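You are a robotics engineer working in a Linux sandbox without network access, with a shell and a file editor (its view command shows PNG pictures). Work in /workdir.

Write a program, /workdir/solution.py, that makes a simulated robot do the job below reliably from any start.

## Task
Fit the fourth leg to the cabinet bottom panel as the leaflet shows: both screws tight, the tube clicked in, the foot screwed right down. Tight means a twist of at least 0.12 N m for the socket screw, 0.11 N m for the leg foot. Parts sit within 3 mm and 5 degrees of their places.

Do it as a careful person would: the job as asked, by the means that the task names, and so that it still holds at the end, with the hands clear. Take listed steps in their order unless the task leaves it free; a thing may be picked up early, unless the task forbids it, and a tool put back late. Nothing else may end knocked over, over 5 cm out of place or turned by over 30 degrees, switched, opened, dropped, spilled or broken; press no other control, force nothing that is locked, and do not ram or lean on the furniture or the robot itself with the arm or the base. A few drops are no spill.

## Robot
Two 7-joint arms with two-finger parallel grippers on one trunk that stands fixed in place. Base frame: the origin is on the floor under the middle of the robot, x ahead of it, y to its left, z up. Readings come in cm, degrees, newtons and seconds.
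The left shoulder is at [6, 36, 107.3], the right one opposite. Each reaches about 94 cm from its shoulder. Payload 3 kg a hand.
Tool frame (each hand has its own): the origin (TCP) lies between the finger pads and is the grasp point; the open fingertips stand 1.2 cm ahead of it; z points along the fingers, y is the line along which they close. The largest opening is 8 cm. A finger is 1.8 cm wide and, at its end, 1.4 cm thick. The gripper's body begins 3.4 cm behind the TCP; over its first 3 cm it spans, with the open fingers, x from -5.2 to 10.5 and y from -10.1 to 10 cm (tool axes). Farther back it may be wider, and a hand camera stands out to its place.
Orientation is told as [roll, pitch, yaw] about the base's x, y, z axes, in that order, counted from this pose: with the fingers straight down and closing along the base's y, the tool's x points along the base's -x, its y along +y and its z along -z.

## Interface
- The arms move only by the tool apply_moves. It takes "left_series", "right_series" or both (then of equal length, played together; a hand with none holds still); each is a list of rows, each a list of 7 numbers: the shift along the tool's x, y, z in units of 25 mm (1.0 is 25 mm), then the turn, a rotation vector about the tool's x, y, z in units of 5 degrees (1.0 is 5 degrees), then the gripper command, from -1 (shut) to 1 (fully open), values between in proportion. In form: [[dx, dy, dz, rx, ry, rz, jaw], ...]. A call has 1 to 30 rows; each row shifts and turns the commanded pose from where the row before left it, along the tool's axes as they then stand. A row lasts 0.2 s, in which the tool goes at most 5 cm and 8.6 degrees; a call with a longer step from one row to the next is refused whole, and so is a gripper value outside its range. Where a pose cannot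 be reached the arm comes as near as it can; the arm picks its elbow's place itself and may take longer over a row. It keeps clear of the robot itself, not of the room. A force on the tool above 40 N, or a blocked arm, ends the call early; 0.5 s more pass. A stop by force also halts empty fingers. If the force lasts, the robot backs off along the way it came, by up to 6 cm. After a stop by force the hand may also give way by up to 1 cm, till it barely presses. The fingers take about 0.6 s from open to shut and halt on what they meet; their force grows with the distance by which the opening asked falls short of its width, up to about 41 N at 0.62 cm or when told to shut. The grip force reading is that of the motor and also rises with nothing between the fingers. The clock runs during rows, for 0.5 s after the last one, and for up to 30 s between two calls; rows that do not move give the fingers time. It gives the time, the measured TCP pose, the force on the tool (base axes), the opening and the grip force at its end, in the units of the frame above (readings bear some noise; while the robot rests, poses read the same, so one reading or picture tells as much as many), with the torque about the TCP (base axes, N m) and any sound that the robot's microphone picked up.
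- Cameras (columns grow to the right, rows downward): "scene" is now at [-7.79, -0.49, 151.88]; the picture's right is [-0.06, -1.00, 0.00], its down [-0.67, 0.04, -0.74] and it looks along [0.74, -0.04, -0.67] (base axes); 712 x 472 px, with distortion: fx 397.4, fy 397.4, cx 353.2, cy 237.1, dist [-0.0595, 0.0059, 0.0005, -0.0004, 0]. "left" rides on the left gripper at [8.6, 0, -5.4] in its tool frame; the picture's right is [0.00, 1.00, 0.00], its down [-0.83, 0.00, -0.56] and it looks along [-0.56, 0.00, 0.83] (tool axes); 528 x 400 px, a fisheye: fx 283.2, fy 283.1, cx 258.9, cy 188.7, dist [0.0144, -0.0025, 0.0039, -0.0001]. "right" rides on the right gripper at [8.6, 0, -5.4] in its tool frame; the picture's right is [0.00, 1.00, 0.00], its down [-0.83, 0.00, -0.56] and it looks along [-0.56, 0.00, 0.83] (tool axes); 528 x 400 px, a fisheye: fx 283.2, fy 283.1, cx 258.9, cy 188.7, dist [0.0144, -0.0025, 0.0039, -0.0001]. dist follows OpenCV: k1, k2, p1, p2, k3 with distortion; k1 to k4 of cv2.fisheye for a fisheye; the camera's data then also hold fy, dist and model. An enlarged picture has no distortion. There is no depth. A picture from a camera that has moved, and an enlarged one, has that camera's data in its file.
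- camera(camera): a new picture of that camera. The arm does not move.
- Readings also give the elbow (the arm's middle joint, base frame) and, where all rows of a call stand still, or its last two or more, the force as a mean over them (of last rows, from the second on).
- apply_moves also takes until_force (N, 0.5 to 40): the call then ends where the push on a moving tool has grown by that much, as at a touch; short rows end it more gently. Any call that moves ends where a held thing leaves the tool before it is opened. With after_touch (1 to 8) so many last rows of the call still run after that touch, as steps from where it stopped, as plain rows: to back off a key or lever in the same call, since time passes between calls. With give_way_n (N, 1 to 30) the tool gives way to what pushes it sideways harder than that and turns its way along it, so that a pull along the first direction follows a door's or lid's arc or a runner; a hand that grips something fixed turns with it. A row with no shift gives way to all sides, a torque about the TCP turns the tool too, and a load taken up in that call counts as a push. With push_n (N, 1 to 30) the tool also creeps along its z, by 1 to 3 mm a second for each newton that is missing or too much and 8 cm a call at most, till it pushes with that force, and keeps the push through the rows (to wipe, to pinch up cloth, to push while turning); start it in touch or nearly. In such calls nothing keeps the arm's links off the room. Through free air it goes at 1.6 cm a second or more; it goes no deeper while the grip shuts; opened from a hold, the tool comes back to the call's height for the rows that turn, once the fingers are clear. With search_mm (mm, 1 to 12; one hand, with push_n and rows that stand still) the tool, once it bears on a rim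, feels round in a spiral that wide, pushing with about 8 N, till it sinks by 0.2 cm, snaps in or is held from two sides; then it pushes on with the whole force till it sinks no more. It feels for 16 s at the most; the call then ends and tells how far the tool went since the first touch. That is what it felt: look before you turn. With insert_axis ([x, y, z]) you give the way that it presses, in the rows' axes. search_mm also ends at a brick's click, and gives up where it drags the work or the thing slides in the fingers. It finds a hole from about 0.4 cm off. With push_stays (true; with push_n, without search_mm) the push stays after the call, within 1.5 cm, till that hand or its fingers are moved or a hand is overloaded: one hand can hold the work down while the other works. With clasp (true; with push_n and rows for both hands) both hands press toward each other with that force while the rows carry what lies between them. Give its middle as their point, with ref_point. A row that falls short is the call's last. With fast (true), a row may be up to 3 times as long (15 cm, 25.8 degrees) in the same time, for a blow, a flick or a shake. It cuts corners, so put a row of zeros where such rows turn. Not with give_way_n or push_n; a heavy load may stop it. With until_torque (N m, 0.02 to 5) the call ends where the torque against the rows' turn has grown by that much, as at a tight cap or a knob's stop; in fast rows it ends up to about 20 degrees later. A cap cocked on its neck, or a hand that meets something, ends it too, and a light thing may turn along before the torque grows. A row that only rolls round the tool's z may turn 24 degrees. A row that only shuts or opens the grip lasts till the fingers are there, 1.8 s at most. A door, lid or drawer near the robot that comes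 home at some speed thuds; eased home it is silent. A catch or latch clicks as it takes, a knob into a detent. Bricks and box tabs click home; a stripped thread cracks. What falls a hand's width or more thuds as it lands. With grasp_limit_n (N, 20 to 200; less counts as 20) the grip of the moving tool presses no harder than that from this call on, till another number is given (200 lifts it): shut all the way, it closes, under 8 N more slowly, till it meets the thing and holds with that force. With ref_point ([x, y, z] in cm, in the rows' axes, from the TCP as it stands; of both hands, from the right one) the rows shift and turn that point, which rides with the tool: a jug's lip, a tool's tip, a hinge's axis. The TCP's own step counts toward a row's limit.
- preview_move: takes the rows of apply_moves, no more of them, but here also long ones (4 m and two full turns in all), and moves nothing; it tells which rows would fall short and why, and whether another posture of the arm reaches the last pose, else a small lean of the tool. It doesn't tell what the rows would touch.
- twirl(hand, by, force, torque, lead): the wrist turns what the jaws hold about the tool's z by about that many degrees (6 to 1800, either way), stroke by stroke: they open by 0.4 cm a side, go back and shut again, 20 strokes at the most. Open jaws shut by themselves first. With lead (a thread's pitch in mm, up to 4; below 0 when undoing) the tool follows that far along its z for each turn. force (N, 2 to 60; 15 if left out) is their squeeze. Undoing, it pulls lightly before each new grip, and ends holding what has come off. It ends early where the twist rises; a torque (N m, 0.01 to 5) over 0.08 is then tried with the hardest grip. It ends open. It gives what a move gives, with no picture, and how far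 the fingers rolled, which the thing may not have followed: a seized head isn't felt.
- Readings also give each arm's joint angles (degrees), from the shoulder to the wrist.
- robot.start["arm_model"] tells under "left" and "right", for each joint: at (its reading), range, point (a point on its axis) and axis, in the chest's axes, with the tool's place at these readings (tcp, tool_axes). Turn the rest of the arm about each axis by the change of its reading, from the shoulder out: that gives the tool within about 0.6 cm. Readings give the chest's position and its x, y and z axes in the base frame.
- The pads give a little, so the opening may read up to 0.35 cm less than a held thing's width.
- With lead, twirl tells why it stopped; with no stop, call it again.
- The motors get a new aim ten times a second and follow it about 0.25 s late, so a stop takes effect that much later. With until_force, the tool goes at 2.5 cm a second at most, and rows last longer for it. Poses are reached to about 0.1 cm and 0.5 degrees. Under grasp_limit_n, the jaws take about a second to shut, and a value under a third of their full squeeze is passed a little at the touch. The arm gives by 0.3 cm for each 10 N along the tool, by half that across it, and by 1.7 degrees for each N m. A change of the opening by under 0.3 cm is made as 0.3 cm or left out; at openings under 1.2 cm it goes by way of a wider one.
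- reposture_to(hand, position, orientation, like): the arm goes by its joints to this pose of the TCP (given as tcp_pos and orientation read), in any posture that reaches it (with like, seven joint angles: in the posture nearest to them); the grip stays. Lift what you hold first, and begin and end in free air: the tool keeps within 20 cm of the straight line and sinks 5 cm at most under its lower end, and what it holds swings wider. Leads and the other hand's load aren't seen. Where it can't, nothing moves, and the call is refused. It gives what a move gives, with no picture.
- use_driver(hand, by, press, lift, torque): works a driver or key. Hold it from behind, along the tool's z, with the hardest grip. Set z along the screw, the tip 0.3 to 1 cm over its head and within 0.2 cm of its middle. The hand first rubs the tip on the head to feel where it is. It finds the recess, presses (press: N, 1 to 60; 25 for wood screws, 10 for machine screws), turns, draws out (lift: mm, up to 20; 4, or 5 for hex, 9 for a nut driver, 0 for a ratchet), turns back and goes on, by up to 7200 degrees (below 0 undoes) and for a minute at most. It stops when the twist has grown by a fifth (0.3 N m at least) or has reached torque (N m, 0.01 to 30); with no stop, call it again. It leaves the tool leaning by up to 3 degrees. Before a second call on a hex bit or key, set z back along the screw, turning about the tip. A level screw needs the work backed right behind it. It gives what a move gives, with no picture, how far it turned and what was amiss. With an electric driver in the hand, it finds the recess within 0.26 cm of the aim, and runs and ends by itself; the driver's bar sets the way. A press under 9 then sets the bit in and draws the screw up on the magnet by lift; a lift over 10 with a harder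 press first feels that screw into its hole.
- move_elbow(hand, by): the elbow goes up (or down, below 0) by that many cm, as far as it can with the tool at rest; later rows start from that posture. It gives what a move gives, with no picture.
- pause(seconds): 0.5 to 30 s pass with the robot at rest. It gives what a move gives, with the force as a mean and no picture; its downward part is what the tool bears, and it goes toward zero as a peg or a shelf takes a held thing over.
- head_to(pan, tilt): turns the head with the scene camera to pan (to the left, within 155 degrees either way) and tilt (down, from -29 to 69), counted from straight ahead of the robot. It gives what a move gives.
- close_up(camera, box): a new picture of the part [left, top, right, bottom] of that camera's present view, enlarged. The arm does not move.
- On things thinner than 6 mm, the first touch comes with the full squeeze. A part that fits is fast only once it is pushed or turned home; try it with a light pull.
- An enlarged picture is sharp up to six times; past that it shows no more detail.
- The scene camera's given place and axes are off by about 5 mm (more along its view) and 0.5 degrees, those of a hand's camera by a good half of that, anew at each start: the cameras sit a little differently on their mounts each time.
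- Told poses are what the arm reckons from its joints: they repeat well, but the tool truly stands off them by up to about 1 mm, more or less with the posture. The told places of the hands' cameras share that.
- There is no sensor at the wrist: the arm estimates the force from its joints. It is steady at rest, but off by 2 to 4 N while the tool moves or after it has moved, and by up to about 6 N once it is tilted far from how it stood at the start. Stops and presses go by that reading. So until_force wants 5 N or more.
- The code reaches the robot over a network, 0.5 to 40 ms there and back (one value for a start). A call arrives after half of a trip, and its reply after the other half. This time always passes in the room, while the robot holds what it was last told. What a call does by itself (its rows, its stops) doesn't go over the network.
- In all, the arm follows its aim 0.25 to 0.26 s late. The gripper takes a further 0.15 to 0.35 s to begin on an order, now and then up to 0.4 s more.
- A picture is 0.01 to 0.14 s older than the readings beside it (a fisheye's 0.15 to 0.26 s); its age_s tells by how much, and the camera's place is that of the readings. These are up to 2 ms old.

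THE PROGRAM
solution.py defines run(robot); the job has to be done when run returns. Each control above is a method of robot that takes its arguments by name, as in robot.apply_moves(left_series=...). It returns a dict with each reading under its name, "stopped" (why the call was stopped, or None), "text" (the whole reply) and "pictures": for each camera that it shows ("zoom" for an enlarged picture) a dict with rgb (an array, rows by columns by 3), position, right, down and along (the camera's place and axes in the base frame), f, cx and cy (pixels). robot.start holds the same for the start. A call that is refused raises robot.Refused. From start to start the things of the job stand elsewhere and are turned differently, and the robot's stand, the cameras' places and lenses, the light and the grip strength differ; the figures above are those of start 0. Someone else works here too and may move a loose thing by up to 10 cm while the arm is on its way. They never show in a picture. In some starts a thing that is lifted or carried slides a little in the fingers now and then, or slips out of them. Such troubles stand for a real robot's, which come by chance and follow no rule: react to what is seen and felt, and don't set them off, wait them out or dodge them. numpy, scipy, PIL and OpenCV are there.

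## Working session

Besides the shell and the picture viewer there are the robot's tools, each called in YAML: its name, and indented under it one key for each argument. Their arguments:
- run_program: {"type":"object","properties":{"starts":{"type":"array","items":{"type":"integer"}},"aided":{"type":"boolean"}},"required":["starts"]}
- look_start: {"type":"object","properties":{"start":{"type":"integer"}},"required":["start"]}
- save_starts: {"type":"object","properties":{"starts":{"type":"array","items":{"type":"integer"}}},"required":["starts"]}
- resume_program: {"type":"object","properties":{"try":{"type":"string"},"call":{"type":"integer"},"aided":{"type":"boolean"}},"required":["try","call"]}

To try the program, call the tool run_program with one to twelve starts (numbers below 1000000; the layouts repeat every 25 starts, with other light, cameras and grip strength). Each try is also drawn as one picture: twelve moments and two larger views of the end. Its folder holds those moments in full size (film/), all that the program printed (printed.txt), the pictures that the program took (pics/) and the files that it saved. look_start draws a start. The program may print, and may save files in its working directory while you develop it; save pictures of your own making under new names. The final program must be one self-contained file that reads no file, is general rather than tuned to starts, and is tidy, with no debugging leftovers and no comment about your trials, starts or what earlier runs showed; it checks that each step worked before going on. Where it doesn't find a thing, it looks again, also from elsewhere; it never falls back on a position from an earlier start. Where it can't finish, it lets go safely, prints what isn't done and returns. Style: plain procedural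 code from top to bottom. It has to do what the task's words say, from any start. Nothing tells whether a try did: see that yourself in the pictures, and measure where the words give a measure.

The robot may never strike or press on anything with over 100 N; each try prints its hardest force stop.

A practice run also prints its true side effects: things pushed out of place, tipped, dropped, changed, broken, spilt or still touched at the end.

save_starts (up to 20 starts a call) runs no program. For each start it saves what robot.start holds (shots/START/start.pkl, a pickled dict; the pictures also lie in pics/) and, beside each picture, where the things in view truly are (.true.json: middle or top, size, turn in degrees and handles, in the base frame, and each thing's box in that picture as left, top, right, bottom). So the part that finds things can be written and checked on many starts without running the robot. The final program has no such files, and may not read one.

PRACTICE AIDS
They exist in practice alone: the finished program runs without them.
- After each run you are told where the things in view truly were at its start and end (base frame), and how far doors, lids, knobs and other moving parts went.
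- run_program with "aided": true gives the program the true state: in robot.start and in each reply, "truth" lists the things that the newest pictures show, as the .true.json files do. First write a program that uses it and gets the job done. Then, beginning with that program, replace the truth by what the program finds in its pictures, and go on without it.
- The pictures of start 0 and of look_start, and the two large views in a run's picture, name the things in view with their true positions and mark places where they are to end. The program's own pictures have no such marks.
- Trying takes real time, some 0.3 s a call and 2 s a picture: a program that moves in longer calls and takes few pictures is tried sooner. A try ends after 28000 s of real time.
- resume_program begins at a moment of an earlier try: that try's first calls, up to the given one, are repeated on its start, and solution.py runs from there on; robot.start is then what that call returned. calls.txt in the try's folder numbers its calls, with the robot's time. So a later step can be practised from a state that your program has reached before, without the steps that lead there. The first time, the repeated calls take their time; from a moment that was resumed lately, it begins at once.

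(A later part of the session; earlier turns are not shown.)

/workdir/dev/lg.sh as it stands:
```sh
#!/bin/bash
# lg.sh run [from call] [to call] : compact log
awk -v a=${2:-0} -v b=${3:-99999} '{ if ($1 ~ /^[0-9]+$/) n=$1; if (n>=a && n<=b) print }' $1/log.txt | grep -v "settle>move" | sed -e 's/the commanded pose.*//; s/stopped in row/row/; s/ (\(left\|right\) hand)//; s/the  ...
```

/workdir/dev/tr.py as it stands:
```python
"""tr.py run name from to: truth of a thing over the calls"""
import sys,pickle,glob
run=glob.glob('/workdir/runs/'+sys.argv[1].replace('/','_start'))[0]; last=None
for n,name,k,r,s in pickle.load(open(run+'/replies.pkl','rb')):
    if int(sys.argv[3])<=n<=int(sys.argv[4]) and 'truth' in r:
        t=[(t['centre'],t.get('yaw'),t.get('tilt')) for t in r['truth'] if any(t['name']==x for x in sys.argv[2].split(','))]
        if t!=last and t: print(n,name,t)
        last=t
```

```bash
cd /workdir; ls runs | tail -15; python3 dev/tr.py 062/188 "leg foot" 0 400 | head -80
```

```text
061_start183
061_start184
061_start185
062_start177
062_start180
062_start184
062_start186
062_start187
062_start188
062_start189
062_start190
062_start191
062_start192
062_start193
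062_start194
1 head_to [([58.0, -13.0, 76.1], -63.0, 5)]
78 apply_moves [([43.6, -9.6, 12.7], -80.0, 56)]
79 preview_move [([44.1, -9.7, 11.0], -74.0, 42)]
80 apply_moves [([43.8, -9.6, 1.9], -83.0, 60)]
```

```bash
cd /workdir; cat src/e_handling.py
```

```text
# ---------------------------------------------------------------- handling

ALL_ROUND = range(0, 360, 15)
LEANS = (0, 15, -15, 30, -30, 45, -45)
# Heights and rolls of the tool with which a block can be lifted, and those with which it can only be slid.
FIRM, SHALLOW = [(2.3, 0), (2.3, 7), (2.7, 0), (2.7, 7)], [(3.2, 0), (3.2, 7), (2.3, 14), (2.7, 14), (3.0, 10)]
# For each thing: the opening to come with, and the widths that the fingers may then find.
GRIPS = {'panel': (7.4, 5.05), 'driver': (8.0, 4.2), 'screw block': (6.2, 4.95), 'parts block': (7.4, 5.95),
         'screwdriver': (5.6, 3.0), 'socket': (6.8, 4.1), 'screw': (3.1, 0.95, 0.65, 2.05), 'tube': (5.2, 3.3),
         'foot': (7.4, 5.05, 2.05)}
# Each thing that fits the left hand from above is gripped at this height in its own frame.
GRIP_HEIGHT = {'socket': 2.0, 'screw': SCREW_LENGTH + 0.4, 'tube': TUBE_LENGTH / 2 - 1.7, 'foot': FOOT_HEIGHT - 0.2}


def grasps(hands, position, leans=(0,), yaws=ALL_ROUND, rolls=(0,), back=0.0):
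    """Ways to grip a thing, as cost, hand and tool pose in the thing's frame. The first lean is the best."""
    return [(abs(abs(lean) - abs(leans[0])) / 8 + abs(roll) / 2, hand, pointing(position, yaw, lean, roll) @ shift(z=-back))
            for hand in hands for yaw in yaws for lean in leans for roll in rolls]


def from_above(name, leans=(0,)):
    return grasps(['left'], (0, 0, GRIP_HEIGHT[name]), leans)


def side_grasps(hands, z, leans):
    """Ways to grip a rod across its axis, at that height in its own frame."""
    leans = [side * lean for lean in leans for side in (-1, 1)]
    return [(cost + 3 * back, hand, grasp) for back in (0.2, 0.5, 0.8)
            for cost, hand, grasp in grasps(hands, (0, 0, z), leans, np.arange(0, 360, 7.5), back=back)]


def block_grasps(ways, farthest=3.6):
    """Ways to grip a block across its width, for each height and roll of the tool."""
    return [(cost + abs(x) / 2 + 3 * (z - 2.3), hand, grasp) for x in {0, -3.6, 3.6, -farthest, farthest} for z, roll in ways
            for cost, hand, grasp in grasps(SIDE, (x, 0, z), LEANS, (0, 180), {roll, -roll})]


def pinches(hands, spots, yaws, leans):
    """Ways to pinch a lying screw with the very fingertips. The spots have a cost and a place over the ground."""
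    return [(cost + abs(wrap(yaw, 90)) / 10, hand,
             inv(STANCES['screw'][0]) @ pointing((x, y, 0.55), yaw, lean) @ shift(-lean / 110, 0, -0.88))
            for hand in hands for cost, x, y in spots for yaw in yaws for lean in leans]


def stud_grasps(hands, leans):
    """Ways to grip the foot by its stud."""
    return [(cost, hand, DOWN @ grasp) for cost, hand, grasp in grasps(hands, (0, 0, -0.5), leans, back=0.1)]


def skewed_grasps(stance, spots):
    """Ways to grip a rod that lies in this stance askew and from afar, as a last resort. The fingers then turn it square."""
    yaws = [way + side * skew for way in (0, 180) for side in (-1, 1) for skew in (25, 35, 45)]
    return [(cost + 12 + 8 * abs(grasp[0, 1]), hand, inv(stance) @ grasp) for spot in spots
            for cost, hand, grasp in grasps(SIDE, spot, (-38, -45, -52), yaws, back=0.5)]


def askew(name, grasp):
    return name in ('tube', 'driver') and abs(grasp[2, 1]) > 0.3


def carrying_grasps(name):
    """Ways to grip a thing in order to stand it somewhere else."""
    if name == 'screw':
        leans = (0, 12, 25, -20, -40)
        across = pinches(SIDE, [(0, 0.58, 0), (1, -0.3, 0), (2, 1.2, 0), (3, -1, 0)],
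                         [yaw for yaw in ALL_ROUND if abs(wrap(yaw, 180)) <= 30], leans)
        by_the_ends = pinches(SIDE, [(4, -0.14, 0), (8, -0.14, 0.55), (8, -0.14, -0.55)], (75, 90, 105, -75, -90, -105), leans)
        return across + by_the_ends
    if name.endswith('block'):
        return block_grasps(FIRM)
    if name == 'tube' and abs(PLACES[name][2, 2]) < 0.5:
        square = [option for z in (0, -2.3, 2.3) for option in side_grasps(SIDE, z, (90, 75, 105, 60, 120, 45, 135))]
        return square + skewed_grasps(STANCES[name][0], [(x, 0, 1.8) for x in (0, -1.2, 1.2, -2.3, 2.3)])
    if name == 'screwdriver':
        return side_grasps(SIDE, 0, (90, 75, 105, 60, 120))
    if name == 'driver':
        square = [option for z in (15.5, 13.5, 18.5) for option in grasps(SIDE, (-0.7, 0, z), (90, 75, 105, 120, 135), [0])
                  + grasps(SIDE, (-0.7, 0, z), (-90, -75, -105, -120, -60, -45), [180])]
        return square + skewed_grasps(STANCES[name][1], [(x, 0, 2.5) for x in (1.5, 0, 4)])
    if name == 'foot' and PLACES[name][2, 2] < -0.5:
        return stud_grasps(SIDE, LEANS)
    return grasps(SIDE, (0, 0, GRIP_HEIGHT[name]), LEANS + ((60, -60) if name == 'foot' else ()))


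def holds(hand, name):
    return hand in HELD and HELD[hand][0] == name


def holder(name):
    return next((hand for hand in SIDE if holds(hand, name)), None)


def holds_from_above(name):
    return holds('left', name) and HELD['left'][1][2, 2] < -0.9


def width_fits(hand, name):
    return any(abs(width(hand) - size) < 0.45 for size in GRIPS[name][1:])


def standoff(name):
    """How far before a grasp the hand stops to look."""
    return 6.0 if name == 'driver' else 10.0


def coming_opening(name, grasp):
    return 8.0 if askew(name, grasp) else GRIPS[name][0]


def parting_opening(name):
    return min(GRIPS[name][0], 2 * GRIPS[name][1])


def grip_strain(hand, name, pose, opening, way):
    """The strain of coming to grip the thing, or of leaving it, with the tool at the pose."""
    # At a screw, the fingertips are meant to come close to the ground.
    poses = [shift(z=0.6 * (name == 'screw')) @ pose @ shift(z=-back) for back in (0, 3, way)]
    return 6 * abs(pose[2, 1]) + strain(hand, poses, opening, ignore=[name], needed=0.25 - 0.15 * repeats())


def ranked_goals(hand, name, grasp, goals):
    """The goals, which are (cost, pose of the thing), as far as the hand can take the thing there."""
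    reached = stretch(hand, np.array([goal for _, goal in goals]).reshape(-1, 4, 4) @ grasp) <= REACH
    return best_first(itertools.compress(goals, reached),
                      lambda goal: grip_strain(hand, name, goal @ grasp, parting_opening(name), 0.6 * standoff(name)))


def ranked_grasps(name, pose, options, goals=None):
    """The grasps that are possible with the thing at the pose and, if there are goals, at one of these."""
    def penalty(option):
        hand, grasp = option
        cost = grip_strain(hand, name, pose @ grasp, coming_opening(name, grasp), standoff(name))
        if goals is not None and cost < np.inf:
            cost += next(ranked_goals(hand, name, grasp, goals), [np.inf])[0]
        return cost

    options = [option for option in options if (pose @ option[2])[2, 2] < -0.45]
    return best_first([(cost + detour(hand, pose @ grasp @ shift(z=-standoff(name))), (hand, grasp))
                       for cost, hand, grasp in options], penalty)


def grip(hand, name, pose, back):
    """Feel the way to the pose and shut the fingers there. If the thing is not there, go back again."""
    opening = OPENING[hand]
    settle(hand, pose @ shift(z=-back))
    if not move(hand, pose @ shift(z=-0.5 * (name == 'screw')), step=0.5, until_force=10) and name == 'screw':
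        move(hand, pose, step=0.07, until_force=5)
    if distance(tool(hand), pose) < 0.5:
        set_opening(hand, 0, grasp_limit_n=20 if name == 'screw' else 200)
        if width_fits(hand, name):
            return
        set_opening(hand, opening)
    move(hand, pose @ shift(z=-back - 2))
    raise Trouble(f'the {hand} hand did not get hold of the {name}')


def lift_off(hand, rise):
    """Lift the load. What can roll is at once taken away from the table's edge or far side, as far as there is room."""
    name, in_hand = HELD[hand]
    start = tool(hand)
    x = (start @ in_hand)[0, 3]
    wanted = np.clip(np.clip(x, EDGES['near'] + 11, 81) - x, -8, 8) * (name in ('foot', 'tube'))
    ways = [(wanted * share, side * wanted * share) for share in (1, 0.5) for side in (0, 0.6, -0.6)] * bool(wanted)
    for way in ways:
        poses = [shift(*np.multiply(way, share), 0.4 + (rise - 0.4) * share ** 2) @ start for share in np.linspace(0, 1, 6)]
        if strain(hand, poses[1:], width(hand), HELD[hand], needed=0.6) < np.inf:
            follow(hand, rows_along(hand, poses))
            return
    move(hand, shift(z=rise) @ start, step=1.5)


def take(name, options, goals=None, find=sight, rise=4.0):
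    """Look at the thing from close by, grip it and lift it. Gives the hand, or None if no grasp is possible."""
    options = [option for option in options if option[1] not in HELD]
    looked_from = None
    for _ in range(5):
        for _, (hand, grasp) in itertools.islice(ranked_grasps(name, PLACES[name], options, goals), 6):
            pose = PLACES[name] @ grasp
            before = pose @ shift(z=-standoff(name))
            near = looked_from == hand and distance(tool(hand), before) < 4 and turn_between(tool(hand), before) < 35
            park(OTHER[hand])
            OPENING[hand] = coming_opening(name, grasp)
            if travel(hand, before, then=[pose]):
                break
        else:
            return None
        if near or not find:
            known = PLACES.pop(name)
            grip(hand, name, pose, 3)
            squaring = swing(grasp[2, :3], grasp[2, :3] * [1, 0, 1]) if askew(name, grasp) else LEVEL
            HELD[hand] = name, squaring @ inv(grasp)
            if name not in GRIP_HEIGHT:
                HOMES.setdefault(name, known)
            if rise:
                lift_off(hand, rise)
            return hand
        find(hand, name)
        looked_from = hand
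    raise Trouble(f'the {name} does not keep its place')


def release(hand, back=6.0):
    name = lose(hand)
    set_opening(hand, min(max(parting_opening(name), width(hand) + 0.8), 8))
    move(hand, tool(hand) @ shift(z=-back), step=2)


def go_over(hand, goals, height):
    """Carry the load to that height over the best of the goals. Gives the goal, and the tool's pose for it."""
    name, in_hand = HELD[hand]
    park(OTHER[hand])
    goals = [(cost + detour(hand, goal @ inv(in_hand)), goal) for cost, goal in goals]
    for _, goal in itertools.islice(ranked_goals(hand, name, inv(in_hand), goals), 6):
        pose = goal @ inv(in_hand)
        if travel(hand, shift(z=height) @ pose, then=[pose]):
            return goal, pose
    raise Trouble(f'the {hand} hand cannot take the {name} to its place')


def set_down(hand, goals):
    name, _ = HELD[hand]
    goal, pose = go_over(hand, goals, 2.0)
    move(hand, shift(z=-1.0) @ pose, step=0.4, until_force=6)
    if tool(hand)[2, 3] > pose[2, 3] + 1.0:
        move(hand, shift(z=4) @ pose)
        raise Trouble(f'something is in the way of the {name}')
    release(hand)
    PLACES[name] = goal


def free_spots(name, turns, extra_cost, stance=None):
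    """Poses on the table, with costs, where the thing has room: its present stance or another, shifted and turned."""
    if stance is None:
        stance = shift(*-PLACES[name][:2, 3], -TABLE) @ PLACES[name]
    goals = []
    for spot in grid((EDGES['near'] + 2.6, 84), (EDGES['right'] + 3, EDGES['left'] - 3), 2.0):
        for angle in turns:
            goal = shift(*spot, TABLE) @ turn(Z, angle) @ stance
            points = apply(goal, thing_skin(name))
            if on_table(points, 1.0).all() and (extra := extra_cost(goal)) < np.inf:
                space = room(points, [name], 1.2)
                if space > 0.8:
                    rolling_off = max(EDGES['near'] + 10 - spot[0], 0) / 4 * (name in ('foot', 'tube'))
                    goals.append((extra + abs(angle) / 60 + 3 * max(2.5 - space, 0) + rolling_off, goal))
    return goals


def spots_for_left(name, grip_points):
    """Free spots where the left hand can come down on all these points of the upright thing."""
    here = PLACES.get(name, LEVEL)
    stance = STANCES[name][-1 if name == 'tube' else 0]
    tilt = here[:3, 2] * [1, 1, 0]
    upright = swing(here[:3, 2], Z) @ here if norm(tilt) > 0.5 else here
    stance = turn(Z, heading(upright[:3, 0])) @ stance

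    def extra_cost(goal):
        if goal[1, 3] > max(here[1, 3], 0) + 24:
            return np.inf
        reached = max(stretch('left', pointing(point)) for point in apply(goal, grip_points)) < REACH - 1.7
        return distance(goal, here) / 20 if reached else np.inf

    def hand_room(point):
        poses = [(0, pointing(point, yaw)) for yaw in range(-180, 60, 45)]
        return next(best_first(poses, lambda pose: strain('left', [pose], GRIPS[name][0], ignore=[name])), [np.inf])[0]

    spots = free_spots(name, (0, -40, 40, -80, 80), extra_cost, stance)
    return [(cost + max(map(hand_room, apply(goal, grip_points))), goal) for cost, goal in spots]


def spots_for_screw_block():
    return spots_for_left('screw block', np.add(SCREW_STANDS, GRIP_HEIGHT['screw'] * Z))


def lift(name, goals):
    """Pick the thing up, with whichever hand can take it to one of the goals. Gives that hand, or None."""
    find = sight_fallen_screw if name == 'screw' else sight
    return holder(name) or take(name, carrying_grasps(name), goals, find)


def clear_away(name):
    """Stand a thing on the right, where it has room all round. The screw block only makes room for a fallen screw."""
    def extra_cost(goal):
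        if stretch('right', pointing(goal[:3, 3])) > REACH - 5 or middle(SHAPES[name], goal)[1] > -20:
            return np.inf
        near = room(apply(goal, around(middle(SHAPES[name]), np.ptp(outline(SHAPES[name]), axis=0) / 2 + 2)), [name])
        return 3 * (3 - near) + (-goal[0, 2] if name == 'tube' else distance(goal, PLACES[name]) / 20)

    if name == 'screw block':
        goals = [(cost, goal) for cost, goal in spots_for_screw_block() if distance(goal, PLACES['screw']) > 12]
    else:
        goals = free_spots(name, range(-180, 180, 45) if name == 'tube' else (0, -45, 45), extra_cost)
    hand = lift(name, goals)
    if hand:
        set_down(hand, goals)
    return bool(hand)


def spots_near(name, pose):
    """Poses, with costs, that are the given one or nearly, and in which the thing has room."""
    spots = [(2 * norm(way) + abs(angle) / 5, shift(*way) @ about(middle(SHAPES[name], pose), turn(Z, angle)) @ pose)
             for way in grid((-3, 3.1), (-3, 3.1), 1.0) if norm(way) < 3.2 for angle in (0, -14, 14)]
    skins = [apply(spot, thing_skin(name)) for _, spot in spots]
    return [(cost + 6 * max(0.4 - room(points, [name], 1.2), 0), spot) for (cost, spot), points in zip(spots, skins)
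            if on_table(points, 0).all() and room(points, [name]) > 0.4]


def drag(name, options, goal, find=sight):
    """Slide the thing to the goal without lifting it. Gives False if no grasp is possible."""
    hand = take(name, options, [(0, goal)], find, rise=0)
    if hand:
        try:
            move(hand, goal @ inv(HELD[hand][1]), step=0.8)
        finally:
            if hand in HELD:
                dragged = tool(hand) @ HELD[hand][1]
                PLACES[name] = shift(*dragged[:2, 3], TABLE) @ turn(Z, heading(dragged[:3, 0]))
                release(hand)
    return bool(hand)


def ease_out(name, goals):
    """Slide a block a little, to where there is room for a firm grip."""
    def penalty(spot):
        return next(ranked_grasps(name, spot, carrying_grasps(name), goals), [np.inf])[0]

    spots = [(cost / 4, spot) for cost, spot in spots_near(name, PLACES[name]) if distance(spot, PLACES[name]) > 2.5]
    return any(drag(name, block_grasps(FIRM + SHALLOW, 4.5), spot) for _, spot in itertools.islice(best_first(spots, penalty), 4))


def grasp_cost(name, pose):
    return next(ranked_grasps(name, pose, carrying_grasps(name)), [np.inf])[0]


def push_out(name):
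    """Push a hemmed-in thing with the shut fingers to where it can be gripped. Gives False if there is no such way."""
    points = apply(PLACES[name], thing_skin(name))
    centre = np.r_[points.mean(0)[:2], points[:, 2].min() + 2.0]

    def way_cost(way):
        passed = np.vstack([points + share * way + 0.3 * Z for share in (0.3, 0.6, 1)])
        free = room(passed, [name]) > 0 and on_table(passed, 3).all()
        return grasp_cost(name, shift(*way) @ PLACES[name]) if free else np.inf

    def push_cost(push):
        hand, poses = push
        return strain(hand, poses[:2], 0) + strain(hand, poses[2:], 0, ignore=[name])

    ways = [(length / 2, length * turn(Z, bearing)[:3, 0]) for bearing in range(0, 360, 30) for length in (3, 6, 9)]
    for _, way in best_first(ways, way_cost):
        ahead, aside = (points - centre) @ unit(way), (points - centre) @ np.cross(Z, unit(way))
        behind = centre + unit(way) * (ahead[np.abs(aside) < 1.8].min() - 2)
        stops = [behind + 5 * Z, behind, behind + way / 2, behind + way + unit(way)]
        pushes = [(cost, (hand, [shift(*stop) @ pose for stop in stops]))
                  for cost, hand, pose in grasps(SIDE, (0, 0, 0), LEANS) if hand not in HELD]
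        for _, (hand, poses) in itertools.islice(best_first(pushes, push_cost), 3):
            park(OTHER[hand])
            set_opening(hand, 0)
            if travel(hand, poses[0], then=poses[1:]):
                if not move(hand, poses[1], step=0.5, until_force=8):
                    move(hand, poses[-1], step=0.5, until_force=12)
                move(hand, shift(z=5) @ tool(hand))
                del PLACES[name]
                return True
    return False


def carry(name, spots):
    """Stand the thing at the best of the goals that spots() gives. What hems it in is cleared away first."""
    goals = spots()
    hand = lift(name, goals)
    if not hand and name.endswith('block') and ease_out(name, goals):
        hand = lift(name, goals)
    others = ['screw block'] * (name == 'screw') + ['foot', 'tube'] + ['parts block'] * ('socket' in DONE)
    for other in others:
        if not hand and other != name and other in PLACES and (other == 'screw block' or other not in HOMES):
            hemmed = gaps(apply(PLACES[name], thing_skin(name)), SHAPES[other], PLACES[other]).min() < 4
            crowding = other == 'parts block' and name != 'screw' and grasp_cost(name, PLACES[name]) < np.inf
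            if (hemmed or crowding) and clear_away(other):
                goals = spots()
                hand = lift(name, goals)
    if not hand and name in ('socket', 'driver', 'tube', 'foot') and push_out(name):
        raise Trouble(f'the {name} had to be pushed into the open')
    if not hand:
        raise Trouble(f'no hand can move the {name}')
    set_down(hand, goals)


def fetch(name, options, goals=None):
    """Get the thing into the left hand. If that hand cannot take it where it is, it is brought nearer first."""
    if not holder(name):
        ensure_known(name)
        if take(name, options, goals):
            return
    carry(name, lambda: spots_for_left(name, [(0, 0, GRIP_HEIGHT[name])]))
    if not take(name, options, goals):
        raise Trouble(f'the left hand cannot take the {name}')


def lay_out(name, options, stance):
    """Lay the thing in the open, in that stance, so that one of the grasps becomes possible."""
    def spots():
        here = tool(holder(name)) if holder(name) else PLACES[name]
        goals = free_spots(name, range(-180, 180, 45), lambda goal: 0, stance)
        for spot, yaw in itertools.product(grid((-8, 9), (-8, 9), 4), range(0, 360, 45)):
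            goal = PLACES['panel'] @ shift(*spot, PANEL_TOP) @ turn(Z, yaw) @ stance
            if room(apply(shift(z=3) @ goal, thing_skin(name)), [name]) > 2.8:
                goals.append((0, goal))
        goals = [(cost + distance(goal, here) / 8, goal) for cost, goal in goals
                 if stretch(options[0][1], pointing(goal[:3, 3])) < REACH + 10]
        rated = ((cost + next(ranked_grasps(name, goal, options), [np.inf])[0], goal)
                 for cost, goal in sorted(goals, key=lambda option: option[0]))
        return list(itertools.islice((option for option in rated if option[0] < np.inf), 80))

    carry(name, spots)


def take_anyhow(name, options, stance, at_once=True):
    """Take the thing by one of the grasps. Where it lies badly for these, it is first laid in the open."""
    if not (at_once and not holder(name) and take(name, options)):
        lay_out(name, options, stance)
        if not take(name, options):
            raise Trouble(f'the {options[0][1]} hand cannot take the {name}')


def hand_over(giver, pairs):
    """Pass the load to the other hand, low and well over the table in case it falls. Gives the two tools' poses.

    Each pair has poses for the giving and the taking tool. It is shifted and turned to where there is room.
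    """
    taker, (name, in_hand) = OTHER[giver], HELD[giver]
    opening = GRIPS[name][0]
    if taker in HELD:
        raise Trouble(f'the {taker} hand is not free to take the {name}')
    options = []
    for giving, taking in pairs:
        points = outline(SHAPES[name], giving @ in_hand)
        bottom = points[points[:, 2].argmin()]
        if gaps(apply(taking, hand_skin(opening)), HAND_BODY, giving).min() > 0.5:
            for (x, y), height, angle in itertools.product(grid((64, 81), (-20, 21), 4), (3, 6, 9, 13, 18), range(-30, 31, 15)):
                motion = shift(x, y, TABLE + height) @ turn(Z, angle) @ shift(*-bottom)
                options.append((height / 2 + max(76 - x, 0) / 2 + abs(angle) / 20, (motion @ giving, motion @ taking)))

    def penalty(pair):
        if max(stretch(giver, pair[0]), stretch(taker, pair[1])) > REACH - 2:
            return np.inf
        return (strain(giver, [shift(z=-1) @ pair[0]], width(giver), HELD[giver])
                + sum(strain(hand, [shift(z=-1) @ pose @ shift(z=-back) for back in (0, 7)], opening)
                      for hand, pose in zip((giver, taker), pair)))

    for _, (giving, taking) in itertools.islice(best_first(options, penalty), 6):
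        park(taker)
        OPENING[taker] = opening
        if travel(giver, giving):
            settle(giver, giving)
            if taker == 'right':
                # Rows that tilt the hand this far forward would take its wrist round the wrong way.
                reposture(taker, pointing((62, -14, 108), 25, 52), [40, 8, -20, 135, -10, -20, 10])
            if travel(taker, taking @ shift(z=-7), then=[taking]):
                break
    else:
        raise Trouble(f'the hands find no place to pass the {name}')
    grip(taker, name, taking, 4.5)
    HELD[taker] = name, inv(taking) @ giving @ in_hand
    release(giver, 7)
    park(giver)
    return giving, taking


def pass_to_left():
    """The right hand has the tube or the foot by its lower end. The left one takes it by the upper end."""
    name, in_hand = HELD['right']
    lean = angle_between(in_hand[:3, 2], -Z) / 2
    pairs = []
    for taking in (pointing((0, 0, 0), -90, lean), pointing((0, 0, 0), 90, -lean)):
        givings = [taking @ inv(pointing((0, 0, GRIP_HEIGHT[name]), yaw)) @ inv(in_hand) for yaw in np.arange(0, 360, 7.5)]
        pairs.append((min(givings, key=lambda giving: giving[2, 2]), taking))
    hand_over('right', pairs)


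def feel_for_hole(hand, force, radius_mm):
    """Press straight down and feel round in a spiral till the load sinks in."""
    pose = tool(hand)
    follow(hand, rows_along(hand, [pose] * 2), push_n=force, search_mm=radius_mm, insert_axis=list(-pose[2, :3]))


def lower_into(goals, height, force, slack, tries=9, feel=False, end=-0.5):
    """Lower the left hand's load from that height over its goal toward the end height. It has to come within slack of the goal.

    Where it lands on a rim, it is tried a little to the side, first in the way that the camera judges worst.
    """
    goal, pose = go_over('left', goals, height + 1.5)
    for x, y in ((0, 0), (1, 0), (-1, 0), (0, 1), (0, -1), (2, 0), (-2, 0), (3, 0), (-3, 0))[:tries]:
        aim = shift(*(0.09 * (x * pose[:3, 0] + y * pose[:3, 1]))[:2]) @ pose
        settle('left', shift(z=height) @ aim)
        move('left', shift(z=end) @ aim, step=0.15, until_force=force)
        if feel and tool('left')[2, 3] > pose[2, 3] + slack:
            feel_for_hole('left', force, 3)
        if tool('left')[2, 3] < pose[2, 3] + slack or feel and tube_clicked():
            return goal
        move('left', shift(z=pose[2, 3] + height - tool('left')[2, 3]) @ tool('left'))
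    raise Trouble(f'the {HELD["left"][0]} does not go in')


def any_turn(pose):
    return [(0, pose @ turn(Z, yaw)) for yaw in range(0, 360, 10)]
```

```bash
cd /workdir; W=165 dev/lg.sh runs/062_start188 0 90 | grep -v "outline share\|look close_up" | tail -70; ls runs/062_start188 runs/062_start188/film | head -40
```

```text
1 t1 start head_to
2 t1 start camera
#STEP find the things call 2
4 t4 survey>park>travel L [ 40. 55.01 103.93] [0 0 0] F[ 1 -2 0] w7.99 j[-17 -9 56 -22]
6 t6 survey>park>travel R [ 39.83 -55. 103.98] [0 0 0] F[ 2 1 -2] w7.99 j[-16 -8 56 -23]
9 t12 align_head_camera>go_to_any>travel L [78.16 9.69 94.95] [0 0 0] F[ 0 1 -2] w7.99 j[ 5 -4 69 22]
 # seat [77.49 10.65 75.9 ] -79.66
#STEP bring the panel within reach call 11
13 t16 drag>take>travel L [73.09 34.67 95.68] [ 0 0 -5] F[ 2 -1 -1] w7.4 j[ 3 -2 55 -2]
15 t18 take>grip>move L [73.11 34.62 85.61] [ 0 0 -5] F[ 0 -1 0] w7.4 j[ 2 -2 45 -2]
16 t20 take>grip>set_opening L [73.12 34.54 85.61] [ 0 0 -5] F[ 0 -4 0] w5.02 j[ 2 -2 45 -2]
17 t21 drag_panel>drag>move L [71.24 34.82 85.6 ] [ 0 0 -4] F[ 7 -2 -1] w5.02 j[ 2 -2 42 -2]
18 t23 drag>release>set_opening L [71.23 34.82 85.6 ] [ 0 0 -4] F[ 2 -1 -1] w7.42 j[ 2 -2 42 -2]
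19 t24 drag>release>move L [71.08 34.72 91.57] [ 0 0 -4] F[ 2 -1 0] w7.42 j[ 2 -2 48 -2]
21 t26 sight_seat>go_to_any>travel L [80.11 13.38 86.82] [ 0 0 30] F[ 2 -1 -2] w7.42 j[-1 1 63 46]
 # seat [75.99 11.34 75.9 ] -78.85
 # seat [75.99 11.34 75.9 ] -78.85 
#STEP measure the seat call 23
25 t29 calibrate_hand_camera>go>travel L [78.05 7.31 92.88] [0 0 0] F[ 1 0 -1] w7.42 j[ 4 -4 69 23]
 # seat [75.97 11.07 75.9 ] -78.87
29 t31 calibrate_hand_camera>go>travel L [76.04 11.36 80.86] [0 0 0] F[ 2 -1 1] w7.42 j[ 3 -4 51 21]
 # seat [75.74 11.13 75.9 ] -78.87
33 t37 calibrate_hand_camera>go>travel L [76.04 11.39 80.86] [ 0 0 180] F[2 0 0] w7.42 j[ 33 -34 56 -145]
 # seat [75.47 11.44 75.9 ] -78.92
37 t40 calibrate_hand_camera>go>travel L [74.01 15.27 92.88] [ 0 0 -180] F[ 1 0 -1] w7.42 j[ 38 -29 61 -148]
 # seat [75.21 11.47 75.9 ] -78.88
 # fault [ 0.16 -0.12 -0.58] [ 0.18 -0.02 -0.13] [75.59 11.28 75.9 ]
#STEP seat the socket call 39
41 t44 fetch>take>travel L [64.12 -4.25 88.95] [ 0 0 -174] F[ 2 0 -1] w6.83 j[ 38 -32 58 -122]
 # seen socket err [-0.16 0.04 0.05] tilt 0.0/0 yaw -0.8
45 t47 fetch>take>travel L [64.16 -4.48 89.02] [ 0 0 -176] F[1 0 0] w6.83 j[ 38 -32 58 -124]
47 t50 take>grip>move L [64.16 -4.56 78.91] [ 0 0 -176] F[ 0 -1 -1] w6.83 j[ 33 -36 50 -122]
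48 t52 take>grip>set_opening L [64.15 -4.55 78.88] [ 0 0 -176] F[-1 0 -1] w4.02 j[ 33 -36 50 -122]
49 t53 take>lift_off>move L [64.11 -4.54 82.89] [ 0 0 -176] F[ 1 0 -2] w4.02 j[ 35 -35 53 -122]
51 t54 sight_seat>go_to_any>travel L [70.64 11.25 86.87] [ 0 0 -180] F[ 0 -1 -1] w4.02 j[ 37 -32 54 -141]
 # seat [75.59 11.28 75.9 ] -78.72
 # seat [75.59 11.28 75.9 ] -78.72 
55 t57 show_load>go_to_any>travel L [81.8 24.18 81.39] [ 0 0 -150] F[ 2 -1 0] w4.02 j[ 27 -28 59 -130]
 # load [-0.04 -0.03 1.89] [ 0.02 0.01 -1. ] socket err [-0.07 0.03 -0. ] tilt 1.2/0 yaw 0.3
59 t60 seat_socket>go_over>travel L [75.59 11.2 80.22] [ 1 1 -154] F[ 2 -1 -2] w4.02 j[ 29 -32 53 -119]
61 t63 seat_socket>move L [75.57 11.29 77.76] [ 0 1 -154] F[ 1 -1 0] w4.02 j[ 28 -32 52 -119] |stopped: row 10: TOUCH; 
62 t64 seat_socket>release>set_opening L [75.68 11.29 77.76] [ 0 1 -154] F[ 2 -1 0] w6.83 j[ 28 -32 52 -119]
63 t66 seat_socket>release>move L [75.54 11.34 83.72] [ 0 1 -154] F[ 1 0 -1] w6.83 j[ 30 -31 56 -120]
#STEP stand the screws in their holes call 63
65 t88 take>park>travel L [ 40.05 55.13 103.87] [ 0 0 -110] F[ 1 -1 0] w6.83 j[ 17 10 56 -148]
66 t90 take>park>reposture reposture_to L [ 39.97 54.96 103.99] [ 0 0 -110] F[-1 -1 0] w6.83 j[ -30 -17 58 -125]
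68 t94 lift>take>travel R [63.81 -6.72 86.23] [ 0 0 79] F[ 1 -1 -3] w7.4 j[ 8 -6 43 -48]
 # seen parts block err [ 0.03 -0.63 0. ] tilt 0.0/0 yaw -0.5
 # seen screw block err [-0.18 -0.24 0. ] tilt 0.0/0 yaw -0.4
 # seen foot err [ 0.31 -0.09 -0.05] tilt 0.0/5 yaw 74.3
72 t96 lift>take>travel R [63.87 -7.5 86.33] [ 0 0 80] F[ 0 0 -2] w7.4 j[ 8 -6 43 -49]
76 t101 take>grip>move R [63.86 -7.63 76.3 ] [ 0 0 79] F[0 0 0] w7.4 j[ 7 -9 34 -48]
77 t103 take>grip>set_opening R [63.87 -7.62 76.31] [ 0 0 79] F[0 1 0] w5.99 j[ 7 -8 33 -48]
78 t104 take>lift_off>move R [63.9 -7.62 80.33] [ 0 0 79] F[ 1 0 -4] w5.99 j[ 8 -8 37 -48] |heard: thud
80 t106 set_down>go_over>travel R [ 66.95 -20.36 78.29] [ 0 0 79] F[-1 -1 -3] w5.99 j[ 5 -6 33 -60] |heard: thud
81 t108 clear_away>set_down>move R [ 66.98 -20.3 76.3 ] [ 0 0 79] F[ 0 -1 -3] w5.99 j[ 5 -7 32 -60] |stopped: row 7: TOUCH; 
82 t109 set_down>release>set_opening R [ 66.98 -20.3 76.31] [ 0 0 79] F[-1 -2 -2] w7.4 j[ 5 -7 32 -60]
83 t110 set_down>release>move R [ 66.94 -20.39 82.28] [ 0 0 79] F[ 1 0 -2] w7.4 j[ 6 -6 37 -61]
85 t113 lift>take>travel R [76.12 -2.85 85.99] [ 0 -15 78] F[ 0 -1 0] w6.18 j[ 14 1 46 -57]
 # seen screw block err [0.25 0.04 0. ] tilt 0.0/0 yaw -0.2
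89 t115 lift>take>travel R [76.56 -2.66 85.97] [ 0 -15 78] F[ 0 -2 0] w6.18 j[ 15 1 47 -58]
runs/062_start188:
calls.txt
film
film.png
log.txt
pics
printed.txt
replies.pkl
solution.py
state_11_1.pkl
state_159_5.pkl
state_176_6.pkl
state_23_2.pkl
state_245_7.pkl
state_277_8.pkl
state_2_0.pkl
state_323_9.pkl
state_39_3.pkl
state_419_11.pkl
state_436_12.pkl
state_450_13.pkl
state_63_4.pkl

runs/062_start188/film:
00_0s.png
01_21s.png
02_50s.png
03_85s.png
04_108s.png
05_137s.png
06_181s.png
07_224s.png
08_302s.png
09_400s.png
10_523s.png
11_612s.png
```

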